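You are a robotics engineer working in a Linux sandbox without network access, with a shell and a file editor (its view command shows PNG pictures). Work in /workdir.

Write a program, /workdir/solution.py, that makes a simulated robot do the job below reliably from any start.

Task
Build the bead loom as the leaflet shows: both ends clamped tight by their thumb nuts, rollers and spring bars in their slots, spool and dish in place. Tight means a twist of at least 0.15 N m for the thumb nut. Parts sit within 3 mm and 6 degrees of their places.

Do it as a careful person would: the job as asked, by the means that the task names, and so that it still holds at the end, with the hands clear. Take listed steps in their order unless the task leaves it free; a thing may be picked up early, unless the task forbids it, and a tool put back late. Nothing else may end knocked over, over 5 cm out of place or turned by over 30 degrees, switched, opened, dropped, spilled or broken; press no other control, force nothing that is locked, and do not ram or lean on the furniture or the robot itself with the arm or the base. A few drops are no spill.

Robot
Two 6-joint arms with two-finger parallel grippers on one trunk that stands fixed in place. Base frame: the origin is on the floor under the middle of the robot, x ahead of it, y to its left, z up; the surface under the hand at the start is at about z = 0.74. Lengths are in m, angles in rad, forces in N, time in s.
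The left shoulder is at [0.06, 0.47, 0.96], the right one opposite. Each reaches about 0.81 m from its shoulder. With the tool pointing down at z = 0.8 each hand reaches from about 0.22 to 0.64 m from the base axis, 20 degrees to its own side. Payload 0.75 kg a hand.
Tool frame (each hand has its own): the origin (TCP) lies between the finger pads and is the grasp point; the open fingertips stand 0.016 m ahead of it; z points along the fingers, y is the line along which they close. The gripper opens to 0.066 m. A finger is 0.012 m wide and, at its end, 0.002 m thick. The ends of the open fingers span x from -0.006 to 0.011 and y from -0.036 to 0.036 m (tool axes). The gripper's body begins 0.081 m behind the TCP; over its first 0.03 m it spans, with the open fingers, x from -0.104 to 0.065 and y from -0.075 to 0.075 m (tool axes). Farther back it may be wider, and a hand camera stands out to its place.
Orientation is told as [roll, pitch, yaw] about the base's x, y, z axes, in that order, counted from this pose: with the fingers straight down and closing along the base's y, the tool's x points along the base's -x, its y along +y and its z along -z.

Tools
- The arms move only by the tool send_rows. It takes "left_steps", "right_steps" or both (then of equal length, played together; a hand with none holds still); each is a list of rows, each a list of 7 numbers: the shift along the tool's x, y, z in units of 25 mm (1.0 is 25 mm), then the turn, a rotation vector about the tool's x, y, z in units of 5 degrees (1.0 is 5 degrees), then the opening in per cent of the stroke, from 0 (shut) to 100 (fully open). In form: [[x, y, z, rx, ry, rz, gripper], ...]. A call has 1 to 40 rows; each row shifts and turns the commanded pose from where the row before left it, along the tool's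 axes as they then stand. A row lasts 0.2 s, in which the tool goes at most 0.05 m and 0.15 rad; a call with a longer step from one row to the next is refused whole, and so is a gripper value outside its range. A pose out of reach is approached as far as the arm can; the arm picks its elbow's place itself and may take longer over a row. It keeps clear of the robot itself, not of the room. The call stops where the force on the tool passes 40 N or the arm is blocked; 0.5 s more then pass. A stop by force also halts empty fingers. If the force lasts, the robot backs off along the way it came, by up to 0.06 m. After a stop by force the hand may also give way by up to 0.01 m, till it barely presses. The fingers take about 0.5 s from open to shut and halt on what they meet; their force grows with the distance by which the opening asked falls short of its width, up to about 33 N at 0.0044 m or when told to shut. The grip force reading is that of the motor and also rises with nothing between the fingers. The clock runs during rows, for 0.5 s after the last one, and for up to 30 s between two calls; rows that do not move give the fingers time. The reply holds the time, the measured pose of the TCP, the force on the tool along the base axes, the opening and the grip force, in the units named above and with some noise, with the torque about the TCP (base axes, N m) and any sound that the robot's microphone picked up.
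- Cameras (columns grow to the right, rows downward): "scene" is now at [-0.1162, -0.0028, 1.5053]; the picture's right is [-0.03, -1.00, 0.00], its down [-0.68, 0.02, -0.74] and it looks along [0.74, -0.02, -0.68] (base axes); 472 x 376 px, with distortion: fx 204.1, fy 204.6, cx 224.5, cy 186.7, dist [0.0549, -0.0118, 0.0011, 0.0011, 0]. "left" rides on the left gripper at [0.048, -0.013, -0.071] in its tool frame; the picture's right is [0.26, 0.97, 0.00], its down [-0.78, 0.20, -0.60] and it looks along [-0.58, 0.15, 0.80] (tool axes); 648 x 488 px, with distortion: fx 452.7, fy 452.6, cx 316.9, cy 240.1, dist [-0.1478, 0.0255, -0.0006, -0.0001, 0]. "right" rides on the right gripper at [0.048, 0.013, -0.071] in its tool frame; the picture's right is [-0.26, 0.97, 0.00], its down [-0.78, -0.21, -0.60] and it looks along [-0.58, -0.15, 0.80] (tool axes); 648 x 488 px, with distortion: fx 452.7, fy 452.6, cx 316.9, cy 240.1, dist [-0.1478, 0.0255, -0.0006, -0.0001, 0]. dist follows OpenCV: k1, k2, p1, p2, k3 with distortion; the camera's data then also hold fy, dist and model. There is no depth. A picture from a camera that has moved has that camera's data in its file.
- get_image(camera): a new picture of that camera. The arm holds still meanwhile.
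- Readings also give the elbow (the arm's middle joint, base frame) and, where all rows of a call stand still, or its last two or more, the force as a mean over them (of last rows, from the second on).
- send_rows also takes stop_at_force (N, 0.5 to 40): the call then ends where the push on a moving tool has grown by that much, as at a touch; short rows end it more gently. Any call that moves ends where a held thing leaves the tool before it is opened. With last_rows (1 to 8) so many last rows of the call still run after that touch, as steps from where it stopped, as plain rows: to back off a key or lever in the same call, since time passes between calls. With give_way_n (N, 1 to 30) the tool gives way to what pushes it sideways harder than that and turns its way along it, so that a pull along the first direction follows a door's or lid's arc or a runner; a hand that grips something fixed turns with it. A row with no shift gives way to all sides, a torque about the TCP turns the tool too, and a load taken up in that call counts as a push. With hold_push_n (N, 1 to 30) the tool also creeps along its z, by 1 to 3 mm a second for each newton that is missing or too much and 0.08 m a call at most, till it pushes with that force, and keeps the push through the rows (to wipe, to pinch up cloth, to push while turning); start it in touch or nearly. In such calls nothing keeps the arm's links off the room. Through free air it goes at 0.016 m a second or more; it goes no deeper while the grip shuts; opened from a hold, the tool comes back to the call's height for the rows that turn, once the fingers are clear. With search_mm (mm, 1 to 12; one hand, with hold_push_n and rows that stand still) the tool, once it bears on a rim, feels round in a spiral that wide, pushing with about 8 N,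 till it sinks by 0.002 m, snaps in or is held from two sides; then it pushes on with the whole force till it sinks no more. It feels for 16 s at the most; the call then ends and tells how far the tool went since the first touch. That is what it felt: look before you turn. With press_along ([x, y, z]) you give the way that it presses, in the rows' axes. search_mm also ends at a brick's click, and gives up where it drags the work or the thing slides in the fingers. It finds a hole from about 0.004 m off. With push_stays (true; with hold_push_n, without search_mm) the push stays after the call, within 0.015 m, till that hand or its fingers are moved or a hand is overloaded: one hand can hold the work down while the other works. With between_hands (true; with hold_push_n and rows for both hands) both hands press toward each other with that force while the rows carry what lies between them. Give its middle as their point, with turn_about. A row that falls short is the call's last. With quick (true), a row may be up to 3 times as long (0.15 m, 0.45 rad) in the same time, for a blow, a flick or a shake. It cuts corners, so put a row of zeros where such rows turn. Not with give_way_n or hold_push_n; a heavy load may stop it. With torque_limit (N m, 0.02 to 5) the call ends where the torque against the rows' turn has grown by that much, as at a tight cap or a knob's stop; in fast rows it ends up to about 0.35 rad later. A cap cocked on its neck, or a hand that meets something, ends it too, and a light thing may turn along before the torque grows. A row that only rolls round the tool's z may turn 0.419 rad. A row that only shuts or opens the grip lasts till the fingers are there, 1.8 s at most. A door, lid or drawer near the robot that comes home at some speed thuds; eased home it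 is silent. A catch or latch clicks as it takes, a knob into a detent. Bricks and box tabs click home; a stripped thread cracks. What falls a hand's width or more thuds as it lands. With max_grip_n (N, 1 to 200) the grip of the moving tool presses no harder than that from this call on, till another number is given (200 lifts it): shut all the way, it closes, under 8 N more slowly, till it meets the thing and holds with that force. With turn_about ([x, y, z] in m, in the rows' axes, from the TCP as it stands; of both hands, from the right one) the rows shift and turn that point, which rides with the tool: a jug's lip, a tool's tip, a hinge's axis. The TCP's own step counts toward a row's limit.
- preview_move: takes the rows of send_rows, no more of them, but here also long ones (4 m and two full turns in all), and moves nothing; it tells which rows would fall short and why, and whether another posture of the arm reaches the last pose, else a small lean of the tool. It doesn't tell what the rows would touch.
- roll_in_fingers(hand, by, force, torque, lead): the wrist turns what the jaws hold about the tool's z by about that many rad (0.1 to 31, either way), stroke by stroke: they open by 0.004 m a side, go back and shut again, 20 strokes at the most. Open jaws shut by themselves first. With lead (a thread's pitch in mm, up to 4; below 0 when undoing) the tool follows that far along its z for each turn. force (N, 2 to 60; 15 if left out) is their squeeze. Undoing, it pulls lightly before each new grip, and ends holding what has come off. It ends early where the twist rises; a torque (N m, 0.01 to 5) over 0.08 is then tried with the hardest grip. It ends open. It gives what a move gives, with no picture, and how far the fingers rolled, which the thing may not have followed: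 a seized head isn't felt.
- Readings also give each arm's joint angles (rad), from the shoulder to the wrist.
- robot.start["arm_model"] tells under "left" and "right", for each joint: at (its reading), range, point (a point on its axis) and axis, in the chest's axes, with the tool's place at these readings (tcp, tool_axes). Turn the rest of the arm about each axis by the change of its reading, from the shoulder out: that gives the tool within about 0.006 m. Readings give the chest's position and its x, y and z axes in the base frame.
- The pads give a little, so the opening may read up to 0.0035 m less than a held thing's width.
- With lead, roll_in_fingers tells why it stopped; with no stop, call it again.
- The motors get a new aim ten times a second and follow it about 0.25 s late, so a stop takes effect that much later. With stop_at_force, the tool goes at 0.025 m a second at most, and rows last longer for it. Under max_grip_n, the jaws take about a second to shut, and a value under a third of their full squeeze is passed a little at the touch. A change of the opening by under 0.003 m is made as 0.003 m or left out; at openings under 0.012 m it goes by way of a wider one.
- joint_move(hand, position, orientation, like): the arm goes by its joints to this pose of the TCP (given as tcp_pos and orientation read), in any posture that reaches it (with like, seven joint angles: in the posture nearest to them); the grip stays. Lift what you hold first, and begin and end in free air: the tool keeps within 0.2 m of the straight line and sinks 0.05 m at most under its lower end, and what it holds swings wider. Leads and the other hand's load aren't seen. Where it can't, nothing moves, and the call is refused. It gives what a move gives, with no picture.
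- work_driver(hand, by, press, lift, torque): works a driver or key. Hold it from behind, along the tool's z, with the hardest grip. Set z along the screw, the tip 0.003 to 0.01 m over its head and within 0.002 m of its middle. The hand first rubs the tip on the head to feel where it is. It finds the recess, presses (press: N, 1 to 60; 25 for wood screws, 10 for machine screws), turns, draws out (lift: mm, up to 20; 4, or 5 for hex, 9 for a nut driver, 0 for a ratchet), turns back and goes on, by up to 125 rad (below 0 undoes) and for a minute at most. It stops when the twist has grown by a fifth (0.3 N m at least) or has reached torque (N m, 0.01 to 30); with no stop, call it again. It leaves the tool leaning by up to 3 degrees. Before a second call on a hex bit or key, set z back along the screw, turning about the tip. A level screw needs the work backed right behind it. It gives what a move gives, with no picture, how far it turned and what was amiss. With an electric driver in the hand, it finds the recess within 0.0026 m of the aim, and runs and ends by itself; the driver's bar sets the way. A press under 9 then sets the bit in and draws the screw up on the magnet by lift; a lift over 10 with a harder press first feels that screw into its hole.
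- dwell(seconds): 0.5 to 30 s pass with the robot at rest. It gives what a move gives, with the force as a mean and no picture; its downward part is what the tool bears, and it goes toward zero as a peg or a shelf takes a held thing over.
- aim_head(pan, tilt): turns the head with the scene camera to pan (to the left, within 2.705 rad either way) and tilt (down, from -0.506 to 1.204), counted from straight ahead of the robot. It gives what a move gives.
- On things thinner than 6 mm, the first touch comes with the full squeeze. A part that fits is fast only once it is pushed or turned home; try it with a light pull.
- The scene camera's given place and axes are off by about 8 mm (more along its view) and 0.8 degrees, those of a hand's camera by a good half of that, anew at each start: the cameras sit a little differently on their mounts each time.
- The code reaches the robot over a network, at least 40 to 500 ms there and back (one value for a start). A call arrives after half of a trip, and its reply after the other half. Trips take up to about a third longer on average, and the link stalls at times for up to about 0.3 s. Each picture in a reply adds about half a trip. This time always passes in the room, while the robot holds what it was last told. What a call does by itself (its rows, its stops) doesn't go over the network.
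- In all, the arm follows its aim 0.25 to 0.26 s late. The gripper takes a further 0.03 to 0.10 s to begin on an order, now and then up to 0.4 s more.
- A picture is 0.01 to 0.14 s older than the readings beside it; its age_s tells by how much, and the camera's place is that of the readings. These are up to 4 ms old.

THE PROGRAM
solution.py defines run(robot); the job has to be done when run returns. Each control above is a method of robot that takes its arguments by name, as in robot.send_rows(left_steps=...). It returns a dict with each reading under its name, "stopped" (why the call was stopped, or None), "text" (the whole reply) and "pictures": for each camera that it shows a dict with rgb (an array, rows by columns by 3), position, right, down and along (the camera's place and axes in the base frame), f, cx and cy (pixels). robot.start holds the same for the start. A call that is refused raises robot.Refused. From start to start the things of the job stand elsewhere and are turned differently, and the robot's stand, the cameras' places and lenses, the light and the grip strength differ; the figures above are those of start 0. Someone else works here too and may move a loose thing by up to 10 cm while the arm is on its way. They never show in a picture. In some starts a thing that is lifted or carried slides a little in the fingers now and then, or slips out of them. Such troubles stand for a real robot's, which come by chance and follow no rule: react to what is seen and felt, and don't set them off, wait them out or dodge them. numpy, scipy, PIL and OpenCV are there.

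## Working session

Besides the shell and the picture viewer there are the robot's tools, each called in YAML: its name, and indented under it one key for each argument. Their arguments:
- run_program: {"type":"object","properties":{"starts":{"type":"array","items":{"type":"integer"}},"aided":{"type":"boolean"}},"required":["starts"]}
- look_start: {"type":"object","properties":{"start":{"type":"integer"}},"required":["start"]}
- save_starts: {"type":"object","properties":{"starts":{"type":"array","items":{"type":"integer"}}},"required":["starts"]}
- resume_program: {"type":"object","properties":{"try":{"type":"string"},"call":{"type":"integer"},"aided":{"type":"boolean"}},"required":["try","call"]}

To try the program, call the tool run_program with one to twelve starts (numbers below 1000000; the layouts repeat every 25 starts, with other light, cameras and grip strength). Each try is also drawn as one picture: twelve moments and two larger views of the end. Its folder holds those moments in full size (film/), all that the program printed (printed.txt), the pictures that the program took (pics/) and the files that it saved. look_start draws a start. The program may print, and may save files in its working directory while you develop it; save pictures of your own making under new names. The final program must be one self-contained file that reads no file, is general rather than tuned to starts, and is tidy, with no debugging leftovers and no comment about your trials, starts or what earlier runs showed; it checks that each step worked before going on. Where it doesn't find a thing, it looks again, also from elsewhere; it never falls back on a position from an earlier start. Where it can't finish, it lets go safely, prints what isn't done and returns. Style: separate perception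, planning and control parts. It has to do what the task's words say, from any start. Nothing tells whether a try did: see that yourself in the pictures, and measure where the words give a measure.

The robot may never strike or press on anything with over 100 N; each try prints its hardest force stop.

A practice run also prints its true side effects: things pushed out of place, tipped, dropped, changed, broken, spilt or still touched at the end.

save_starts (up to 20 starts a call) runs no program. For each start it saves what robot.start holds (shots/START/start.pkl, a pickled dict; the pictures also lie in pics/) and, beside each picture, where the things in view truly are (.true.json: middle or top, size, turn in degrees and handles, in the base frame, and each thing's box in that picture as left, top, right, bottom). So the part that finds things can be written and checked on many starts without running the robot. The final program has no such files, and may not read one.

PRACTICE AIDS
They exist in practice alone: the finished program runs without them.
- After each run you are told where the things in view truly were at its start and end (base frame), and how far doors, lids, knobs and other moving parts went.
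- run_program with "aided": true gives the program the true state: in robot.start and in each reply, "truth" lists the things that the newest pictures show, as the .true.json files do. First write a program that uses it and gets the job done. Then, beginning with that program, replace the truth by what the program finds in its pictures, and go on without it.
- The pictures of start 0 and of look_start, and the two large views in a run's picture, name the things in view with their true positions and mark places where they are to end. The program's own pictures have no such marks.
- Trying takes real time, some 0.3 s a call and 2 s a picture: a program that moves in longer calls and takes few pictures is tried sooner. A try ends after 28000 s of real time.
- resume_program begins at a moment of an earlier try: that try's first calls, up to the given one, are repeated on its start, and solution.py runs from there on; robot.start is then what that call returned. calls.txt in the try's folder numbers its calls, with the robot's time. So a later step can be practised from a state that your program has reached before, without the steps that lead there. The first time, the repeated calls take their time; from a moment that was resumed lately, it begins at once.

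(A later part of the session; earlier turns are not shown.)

```bash
cd /workdir && wc -l src/*.py && cat src/5_control.py
```

```text
  139 src/1_geometry.py
  324 src/2_models.py
  587 src/3_perception.py
  323 src/4_planning.py
  155 src/5_control.py
  394 src/6_task.py
 1922 total


# ---------------------------------------------------------------------------------------------
# Control: one soft arm with its gripper and camera
# ---------------------------------------------------------------------------------------------

class Arm:
    """Moves by joint angles, aiming ahead of them by the sag and friction that it keeps learning."""

    REVERSAL = np.array([1.5, 4, 4, 1.5, 1.5, 1.5]) * 1e-3

    def __init__(self, robot, hand):
        self.robot, self.hand, self.kinematics = robot, hand, Kinematics(hand)
        self.side = np.sign(self.kinematics.shoulder[1])
        self.opening, self.held, self.hold = FULL_OPENING, None, None
        self.read(robot.start)
        self.view = View(robot.start["pictures"][hand])
        self.told_mount = inverse(self.kinematics.forward(self.joints)) @ self.view.told
        self.calibration = Calibration(hand, self.told_mount)
        self.tints, self.mounts = [], []
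        self.heading, self.driven = np.ones(6), np.zeros(6, bool)
        self.biases = {1: np.zeros(6), -1: np.zeros(6)}
        self.aim = self.sent = self.joints

    @property
    def tool(self):
        return self.calibration.tool(self.joints)

    def read(self, reply):
        self.reply, self.width = reply, reply[f"{self.hand}_gripper_width"]
        rotation = Rotation.from_euler("xyz", reply[f"{self.hand}_orientation"]).as_matrix() @ TOOL_DOWN
        self.joints = self.kinematics.solve(pose(rotation, reply[f"{self.hand}_tcp_pos"]))
        if self.held:
            self.held.frame = self.tool @ self.hold

    def look(self):
        view = self.view = View(self.robot.get_image(camera=self.hand)["pictures"][self.hand])
        view.hand, view.joints = self.hand, self.kinematics.solve(view.told @ inverse(self.told_mount))
        if len(self.mounts) < 3 and self.width > FULL_OPENING - MM:
            mount = find_mount(view, self.told_mount)
            if mount is not None:
                self.mounts.append(offset(self.told_mount, mount))
                self.calibration.remount(nudge(self.told_mount, np.median(self.mounts, 0)))
        view.place(self.calibration, fingers(self.width))
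        if len(self.tints) < 7:
            self.tints.append(view.table_tint())
        view.tint = np.median(self.tints, 0)
        return view

    def lead(self, joints):
        """How far the aim has to be ahead of the joints for them to get there."""
        reach = Kinematics.UPPER * np.sin(joints[1]) + Kinematics.FORE * np.sin(joints[1] + joints[2])
        sag, friction = np.array([0, -36 * reach, -9, 0, 0, 0]), np.array([2.8, 4.5 + 18 * reach, 6, 2.8, 2.8, 2.8])
        learnt = sum((1 + way * self.heading) / 2 * bias for way, bias in self.biases.items())
        return (sag + self.heading * friction) * 1e-3 + learnt

    def learn(self, goal, gain=0.5):
        error = np.clip(goal - self.joints, -0.015, 0.015)
        for way, bias in self.biases.items():
            bias += gain * error * (self.heading == way) * self.driven

    def row(self, step=np.eye(4)):
        return np.r_[step[:3, 3] / 0.025, turn_vector(step) / (5 * DEG), 100 * self.opening / FULL_OPENING].tolist()

    def rows_to(self, aims, pace):
        """Evenly paced rows along these aims."""
        aims = np.vstack([self.sent, aims])
        poses = [self.kinematics.forward(aim) for aim in aims]
        steps = np.array([offset(*pair) for pair in zip(poses, poses[1:])])
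        lengths = np.max([np.linalg.norm(steps[:, :3], axis=1) / pace, np.linalg.norm(steps[:, 3:], axis=1) / 0.12,
                          np.abs(np.diff(aims, axis=0)).max(1) / 0.14], 0)
        marks, rows, last = np.r_[0, np.cumsum(lengths + 1e-6)], [], poses[0]
        for mark in np.linspace(0, marks[-1], int(marks[-1]) + 2)[1:]:
            following = self.kinematics.forward([np.interp(mark, marks, column) for column in aims.T])
            rows.append(self.row(inverse(last) @ following))
            last = following
        self.sent = aims[-1]
        return rows

    def send(self, rows, **options):
        for first in range(0, len(rows), 40):
            self.read(self.robot.send_rows(**{f"{self.hand}_steps": rows[first:first + 40]}, **options))
            if self.reply["stopped"]:
                self.lose_track()
                raise Setback(f"the {self.hand} arm was stopped: {self.reply['stopped']}")

    def follow(self, legs, pace=0.03, gain=0.5):
        """Goes along legs, each a list of postures, with a short rest between them."""
        rows, expected = [], self.joints
        for leg in legs:
            aims, self.driven = [], np.zeros(6, bool)
            for goal in leg:
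                step = goal - expected
                driven = np.abs(step) > np.where(np.sign(step) == self.heading, 4e-4, self.REVERSAL)
                self.heading = np.where(driven, np.sign(step), self.heading)
                self.aim = np.where(driven, goal + self.lead(goal), self.aim)
                expected, self.driven = np.where(driven, goal, expected), self.driven | driven
                aims.append(self.aim)
            rows += self.rows_to(aims, pace) + [self.row()]
        self.send(rows[:-1])
        self.learn(legs[-1][-1], gain)

    def line(self, start, end):
        count = int(np.linalg.norm(offset(start, end) * [1, 1, 1, 0.2, 0.2, 0.2]) / 0.015) + 1
        postures = self.calibration.joints(np.array([between(start, end, share / count) for share in range(1, count + 1)]))
        return np.clip(postures, LOWEST - [0, 0, 0.25, 0.4, 0.15, 0.15], HIGHEST + [0, 0.014, 0.1, 0.4, 0.07, 0.15])

    def go(self, *tools, pace=0.02, gain=0.5):
        """Takes the tool through these poses in straight lines."""
        self.follow([self.line(*pair) for pair in zip((self.tool,) + tools, tools)], pace, gain)

    def settle(self, tool, tolerance, tries=3):
        for _ in range(tries):
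            self.go(tool, pace=0.012)
            if np.linalg.norm(offset(self.tool, tool) * [1, 1, 0.5, 0.05, 0.05, 0.05]) < tolerance:
                break

    def grip(self, opening):
        self.opening = opening
        self.send([self.row()], max_grip_n=200)

    def grips(self, kind):
        return -4.5 * MM < self.width - WIDTHS[kind] < 2 * MM

    def ratchet(self, tool, strokes, opening, squeeze):
        """Turns what stands between the pads clockwise; gives the twist that the last stroke met.
        The strokes shake the joints loose, so the aim makes no allowance for their friction."""
        goal = self.calibration.joints(tool @ shift(*PADS) @ spin(SWING * Z) @ shift(*-PADS))
        self.heading, self.opening = np.zeros(6), opening
        self.aim = goal + self.lead(goal)
        rows = self.rows_to([self.aim], 0.012)
        for self.opening, angle in ((opening, -SWING), (0.0, SWING)) * strokes:
            rows += [self.row(), self.row(spin(angle * Z)), self.row(spin(angle * Z)), self.row()]
        self.send(rows, max_grip_n=squeeze, turn_about=PADS.tolist())
        for bias in self.biases.values():
            bias[:5] += 0.3 * np.clip(goal - self.joints, -0.015, 0.015)[:5]
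        return self.reply[f"{self.hand}_moment"][2]

    def relax(self):
        """Takes the aim back to where the arm is, so that it presses on nothing."""
        self.heading = np.zeros(6)
        self.aim = self.joints + self.lead(self.joints)
        self.send(self.rows_to([self.aim], 0.012))

    def lose_track(self):
        """After a call that moved the aim by itself, takes it to be near the arm."""
        self.aim = self.sent = self.joints + self.lead(self.joints)

    def regain_track(self):
        """In free air, sets the aim outright."""
        self.lose_track()
        tool = self.kinematics.forward(self.aim)
        angles = Rotation.from_matrix(tool[:3, :3] @ TOOL_DOWN).as_euler("xyz")
        self.read(self.robot.joint_move(hand=self.hand, position=tool[:3, 3].tolist(), orientation=angles.tolist(),
                                        like=list(self.reply[f"{self.hand}_joint angles"])))
```

```bash
cd /workdir && cat src/6_task.py
```

```text
# ---------------------------------------------------------------------------------------------
# The job: looking round, the skills, and their order
# ---------------------------------------------------------------------------------------------

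ORDER = ("end", "nut", "roller", "bar", "spool", "dish")
SURVEY = ((0.44, 0.03), (0.38, 0.25), (0.56, 0.15), (0.58, 0.3), (0.3, 0.15), (0.3, 0.38), (0.62, 0.03))
STUDIES = ((0, 0.36), (0.05, 0.28), (-0.05, 0.28), (0, 0.24), (0, 0.3))
TIGHT = 0.16
PATIENCE = 14


class Builder:
    def __init__(self, robot):
        self.robot, self.world = robot, World()
        self.arms = [Arm(robot, hand) for hand in HANDS]
        self.sightings, self.searched, self.active, self.oriented = [], [], self.arms[0], False

    # Getting about

    def park(self, arm):
        tool = level(0.32, 0.38 * arm.side, 1.0, -0.3 * arm.side) @ pose(TOOL_DOWN)
        arm.follow(plan_path(self.world, arm, arm.calibration.joints(tool)))

    def travel(self, arm, joints):
        if joints is None:
            raise Setback("no posture for the next move")
        if self.active is not arm:
            self.park(self.active)
        self.active = arm
        arm.follow(plan_path(self.world, arm, joints))

    def look_at(self, arm, point, span, rotation=None, used=()):
        if not arm.held:
            arm.opening = FULL_OPENING
        self.travel(arm, plan_view(self.world, arm, point, span, rotation, used))
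        return arm.look()

    def nearer_arm(self, point):
        return min(self.arms, key=lambda arm: np.linalg.norm(point - arm.kinematics.shoulder) - 0.1 * (arm is self.active))

    # Finding things

    def study(self, arm, thing, along, span):
        """Looks at a thing from a new posture and calibrates the arm on it; True if it is seen."""
        used = [sighting.joints for sighting in self.sightings if sighting.hand == arm.hand]
        view = self.look_at(arm, carry(thing.frame, thing.shape.middle + along * X), span, used=used)
        doubt = 1 / (1 + len(used))
        fitter = self.world.fitter(view, thing.kind, thing)
        match = fitter.match(resting(levelled(thing), 0.025 * doubt, 0.07 * doubt, 14 * doubt), enough=0.8)
        if match.merit < GOOD[thing.kind] + 0.08:
            return False
        match = fitter.refine(match.frame, Guess(match.frame, 0.05, 0.3), (3, 2, 2))
        self.sightings.append(Sighting(view, match, (thing, thing.moves), TABLE))
        calibrate({each.hand: each.calibration for each in self.arms}, self.sightings)
        frame = arm.calibration.tool(view.joints) @ arm.calibration.mount @ self.sightings[-1].seen
        self.world.move(thing, level(*frame[:2, 3], TABLE, yaw_of(frame)))
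        return True

    def scan(self, view):
        for kind in ("board", "rack", "end", "spool", "dish", "nut"):
            if self.world.missing(kind):
                self.world.discover(view, kind)
        self.world.read_rack(view)

    def overlook(self, arm, spot):
        """Looks at a spot on the table from high up and from the arm's own side."""
        outward = np.subtract(spot, arm.kinematics.shoulder[:2])
        return self.look_at(arm, np.r_[spot, TABLE], 0.38, turn(np.arctan2(*outward[::-1]) * Z) @ TOOL_DOWN)

    def get_bearings(self):
        """Finds the board, calibrates both arms on it and maps the table."""
        world = self.world
        for self.active in self.arms[::-1]:
            self.active.regain_track()
            self.park(self.active)
        for arm, (x, y) in itertools.product(self.arms, SURVEY):
            if world.missing("board"):
                world.discover(self.overlook(arm, (x, y * arm.side)), "board", 14)
        if world.missing("board"):
            raise Setback("the board can't be found")
        for arm in self.arms:
            if sum(self.study(arm, world.board, along, span) for along, span in STUDIES) < 3:
                world.lose(world.board)
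                raise Setback("the board isn't where it was")
            views = []
            for x, y in SURVEY[1:4]:
                views.append(self.overlook(arm, (x, y * arm.side)))
                self.scan(views[-1])
            for thing in world.all("end") + world.all("rack"):
                if thing.frame[1, 3] * arm.side > 0:
                    for span in (0.22, 0.19):
                        self.study(arm, thing, 0, span)
            for view in views:
                view.place(arm.calibration, view.gripper)
                self.scan(view)
            world.clutter.learn(views, world.things)
        self.oriented = True

    def search(self, kind):
        """Looks for a missing thing round where it was last known, and then all over the table."""
        world = self.world
        count, last = world.missing(kind), [group[0].middle[:2] for group in world.lost if group[0].kind == kind]
        spots = [(spot, span) for span in (0.34, 0.25, 0.3) for spot in last]
        spots += [((x, y * arm.side), 0.34) for arm in self.arms for x, y in SURVEY]
        for spot, span in spots:
            point = np.r_[spot, TABLE]
            arm = self.nearer_arm(point)
            view = self.look_at(arm, point, span, used=self.searched)
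            self.searched.append(arm.joints)
            self.scan(view)
            world.read_seats(view, kind)
            if world.missing(kind):
                world.discover(view, kind)
            if world.missing(kind) < count:
                return
        raise Setback(f"a {kind} can't be found")

    def refit(self, view, thing):
        """Updates the pose of a thing that should be in view; gives how far it was off."""
        world, before = self.world, thing.frame
        if not world.track(view, thing, 3 * MM, 2 * DEG):
            if not world.track(view, thing, 12 * MM, 15 * DEG, 3):
                world.lose(thing)
                raise Setback(f"the {thing.kind} isn't where it was")
            world.track(view, thing, 5 * MM, 2 * DEG)
        return distance(before, thing.frame)

    def confirm(self, arm, thing):
        """Checks that a part sits in its seat, if need be from several sides."""
        world, views = self.world, []
        for span in (0.17, 0.2, 0.15, 0.22, 0.17):
            rotation, used = None if views else arm.tool[:3, :3], [view.joints for view in views]
            views.append(self.look_at(arm, thing.middle, span + 0.7 * thing.shape.radius, rotation, used))
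            world.track(views[-1], thing.seat.host)
            if world.fit_seat(views[-1], thing.seat, thing) is not None:
                return
        if not world.find_astray(views, thing):
            world.lose(thing)
        raise Setback(f"the {thing.kind} isn't in its place")

    # Skills

    def approach(self, arm, thing, tool):
        """Brings the open fingers down round a thing."""
        height = carry(thing.frame, thing.shape.hull)[:, 2].max() - carry(tool, (0, 0, 16 * MM))[2]
        arm.opening = opening_for(thing.kind)
        self.travel(arm, arm.calibration.joints(tool @ shift(0, 0, -height - 0.025)))
        arm.settle(tool @ shift(0, 0, -height - 0.008), 1.8 * MM)
        arm.go(tool @ shift(0, 0, -5 * MM), pace=0.012)
        arm.settle(tool, 1.6 * MM)

    def take(self, arm, thing, grip):
        """Looks at a thing from close by and closes the fingers on it."""
        def stance():
            frame = plan_stance(self.world, arm, thing, levelled(thing), grip.local)[1]
            if frame is None:
                raise Setback(f"no room to grip the {thing.kind}")
            return frame @ grip.local

        for _ in range(3):
            if self.refit(self.look_at(arm, thing.middle, 0.13 + thing.shape.radius, stance()[:3, :3]), thing) < 0.012:
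                break
        tool = stance()
        self.approach(arm, thing, tool)
        arm.grip(0.0)
        if not arm.grips(thing.kind):
            raise Setback(f"the fingers missed the {thing.kind}")
        arm.hold = inverse(grip.local)
        arm.hold[:3, 3] += (inverse(arm.tool) @ tool)[:3, 3] * [1, 0, 1]

    def lift(self, arm, thing):
        arm.held, thing.seat = thing, None
        arm.go(raised(arm.tool, 0.03), pace=0.012)

    def release(self, arm, thing):
        arm.relax()
        arm.held = None
        arm.grip(opening_for(thing.kind))
        height = carry(thing.frame, thing.shape.hull)[:, 2].max() - carry(arm.tool, (0, 0, 16 * MM))[2]
        arm.go(arm.tool @ shift(0, 0, -height - 0.03), pace=0.015)

    def check_hold(self, arm, view):
        """Measures how the thing sits in the fingers; it may have slid down in them."""
        thing = arm.held
        for sag, slack in ((0, 1), (0, 4), (0.012, 4), (0.024, 4), (0.036, 4)):
            thing.frame = raised(view.tool @ arm.hold, -sag)
            if self.world.track_held(view, thing, slack):
                arm.hold = inverse(view.tool) @ thing.frame
                return
        raise Setback(f"the {thing.kind} isn't seen between the fingers")

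    def bring(self, arm, seat):
        """Carries the held thing over a seat; gives a function from its height to the tool's pose."""
        thing = arm.held
        frame = plan_stance(self.world, arm, thing, seat.frame, inverse(arm.hold))[1]
        if frame is None:
            raise Setback(f"no room to put the {thing.kind} down")
        alike = inverse(seat.frame) @ frame

        def stance(height):
            return raised(levelled(seat) @ alike, height) @ inverse(arm.hold)

        if seat.host:
            self.travel(arm, plan_peek(self.world, arm, seat, stance(seat.entry + 0.04)))
            view = arm.look()
            self.check_hold(arm, view)
            self.refit(view, seat.host)
        self.travel(arm, arm.calibration.joints(stance(seat.entry + 0.03)))
        if not seat.host:
            self.check_hold(arm, arm.look())
        arm.go(stance(seat.entry + 0.012))
        self.check_hold(arm, arm.look())
        return stance

    def insert(self, arm, seat, stance):
        """Lowers the held thing step by step, lifting it and trying a little aside where it sticks.
        True once it is down."""
        def height():
            return arm.tool[2, 3] - stance(0)[2, 3]

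        home, lowest = seat.floor + min(4 * MM, (seat.entry - seat.floor) / 2), seat.floor - 3.5 * MM
        arm.settle(stance(seat.entry + 5 * MM), 1.2 * MM, 2)
        misses, aside = 0, np.eye(4)
        for _ in range(30):
            start = height()
            target = max(start - 9 * MM, lowest)
            arm.go(aside @ stance(target), pace=0.005, gain=0)
            arm.learn(arm.calibration.joints(aside @ stance(height())), 0.4)
            if height() < home and target == lowest:
                return True
            if height() > target + 3 * MM and (height() > seat.entry - 2.5 * MM or height() > start - 2 * MM):
                misses += 1
                if misses > 9:
                    break
                radius = 0.6 * MM * np.sqrt(misses - 1)
                aside = shift(radius * np.cos(2.4 * misses), radius * np.sin(2.4 * misses), 0)
                arm.go(aside @ stance(height() + 4 * MM), pace=0.01)
        arm.go(stance(seat.entry + 0.03), pace=0.01)
        return False

    def place(self, arm, seat):
        thing = arm.held
        if not any(self.insert(arm, seat, self.bring(arm, seat)) for _ in range(3)):
            raise Setback(f"the {thing.kind} doesn't go in")
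        self.release(arm, thing)
        self.world.put(thing, seat)

    def carry_out(self, move):
        self.take(move.arm, move.thing, move.grip)
        self.lift(move.arm, move.thing)
        self.place(move.arm, move.seat)
        if move.seat.host:
            self.confirm(move.arm, move.thing)

    def slide_board(self, arm, end, grip, goal):
        """Slides the loom over the table, held by one of its ends."""
        self.take(arm, end, grip)
        start, hold = arm.tool, inverse(arm.tool) @ self.world.board.frame
        goal = goal @ inverse(hold)
        biases = {way: bias.copy() for way, bias in arm.biases.items()}
        count = int(np.linalg.norm(offset(start, goal) * [1, 1, 1, 0.1, 0.1, 0.1]) / 0.008) + 1
        for step in range(1, count + 4):
            arm.go(between(start, goal, min(1, step / count)), pace=0.008, gain=0.8)
        arm.biases = biases
        frame = arm.tool @ hold
        self.world.move(self.world.board, level(*frame[:2, 3], TABLE, yaw_of(frame)))
        self.release(arm, end)
        self.refit(self.look_at(arm, self.world.board.middle, 0.3), self.world.board)
        self.confirm(arm, end)

    def tighten(self, nut):
        """Turns a nut down in short strokes, till the last few of them have met the twist asked for."""
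        plan = plan_tightening(self.arms, nut)
        if plan is None:
            raise Setback("no arm reaches the nut from above")
        (arm, local), world = plan, self.world

        def stance():
            return levelled(nut.seat) @ local

        self.refit(self.look_at(arm, nut.middle, 0.17, stance()[:3, :3]), world.board)
        self.approach(arm, nut, stance())
        twists = [0.0] * 8
        for number in range(40):
            if number % 4 == 0 or arm.width < WIDTHS["nut"] - 1.7 * MM:
                arm.grip(opening_for("nut"))
                if world.follow_nut(arm.look(), nut) > 1.5 * MM:
                    arm.settle(stance(), 1.6 * MM)
            strokes, squeeze = (1, 28) if max(twists[-2:]) > 0.8 * TIGHT else (3, 24)
            twists.append(arm.ratchet(stance(), strokes, WIDTHS["nut"] + 7 * MM, squeeze))
            nut.tight = np.mean(twists[-8:]) > TIGHT
            if nut.tight or not arm.grips("nut"):
                break
        arm.grip(opening_for("nut"))
        arm.go(raised(stance(), 0.06))
        self.confirm(arm, nut)
        if not nut.tight:
            raise Setback("the nut doesn't get tight")

    # The order of things

    def next_job(self, kind):
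        """What to do next for the parts of a kind, or None if they are out of reach."""
        world = self.world
        for nut in world.seated("nut"):
            if not nut.tight:
                return plan_tightening(self.arms, nut) and functools.partial(self.tighten, nut)
        if not world.loose(kind):
            return functools.partial(self.search, kind)
        move = plan_move(world, self.arms, world.loose(kind), world.open_seats(kind))
        return move.arm and functools.partial(self.carry_out, move)

    def undone(self):
        return [kind for kind in ORDER if sum(kind != "nut" or thing.tight for thing in self.world.seated(kind)) < PARTS[kind]]

    def advance(self):
        """Does the next step of the leaflet, or what is needed for it."""
        if self.world.missing("board"):
            return self.search("board")
        kind = self.undone()[0]
        slide = plan_slide(self.world, self.arms, 0.9)
        job = None if slide else self.next_job(kind)
        if job:
            return job()
        slide = slide or plan_slide(self.world, self.arms, 0.05)
        if not slide:
            raise Setback(f"the {kind} or its place is out of reach")
        return self.slide_board(*slide)

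    def inspect(self):
        """Looks the finished loom over, half by half."""
        world = self.world
        for end in world.seated("end"):
            arm = self.nearer_arm(end.middle)
            view = self.look_at(arm, (2 * end.middle + world.board.middle) / 3, 0.25)
            self.refit(view, world.board)
            for thing in world.riders(world.board):
                if distance(thing.frame, end.frame) < 0.13 and world.fit_seat(view, thing.seat, thing) is None:
                    self.confirm(arm, thing)

    def recover(self):
        """Gets the working hand free and empty."""
        arm, world = next((arm for arm in self.arms if arm.held), self.active), self.world
        thing = arm.held
        if thing and arm.width < WIDTHS[thing.kind] - 6 * MM:
            world.lose(thing)
            arm.held = thing = None
        if not thing:
            arm.relax()
            arm.grip(max(arm.opening, min(FULL_OPENING, arm.width + 0.01)))
        arm.go(raised(arm.tool, max(0.0, 0.87 - arm.tool[2, 3])), pace=0.015)
        arm.regain_track()
        if thing:
            if world.missing("board"):
                self.search("board")
            self.place(arm, plan_spot(world, arm))

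    def work(self):
        if not self.oriented:
            self.get_bearings()
        while self.undone():
            self.advance()
        self.inspect()

    def let_go(self):
        """Opens a hand that found no place for its load, as low down as it can."""
        for arm in self.arms:
            if arm.held:
                gap = clearance(self.world, [(arm.held.shape, arm.held.frame)], [arm.held], 0.3)
                arm.go(raised(arm.tool, -gap), pace=0.01)
                self.release(arm, arm.held)

    def attempt(self, *steps):
        """Does these steps; False if one of them fails."""
        try:
            for step in steps:
                step()
        except (Setback, self.robot.Refused) as setback:
            print("setback:", setback)
            return False
        return True


def run(robot):
    builder = Builder(robot)
    done = builder.attempt(builder.work) or any(builder.attempt(builder.recover, builder.work) for _ in range(PATIENCE))
    if not done:
        builder.attempt(builder.recover)
        builder.attempt(builder.let_go)
        print("not done:", ", ".join(builder.undone()) or "the last check")
    for arm in builder.arms:
        builder.attempt(functools.partial(builder.park, arm))
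```

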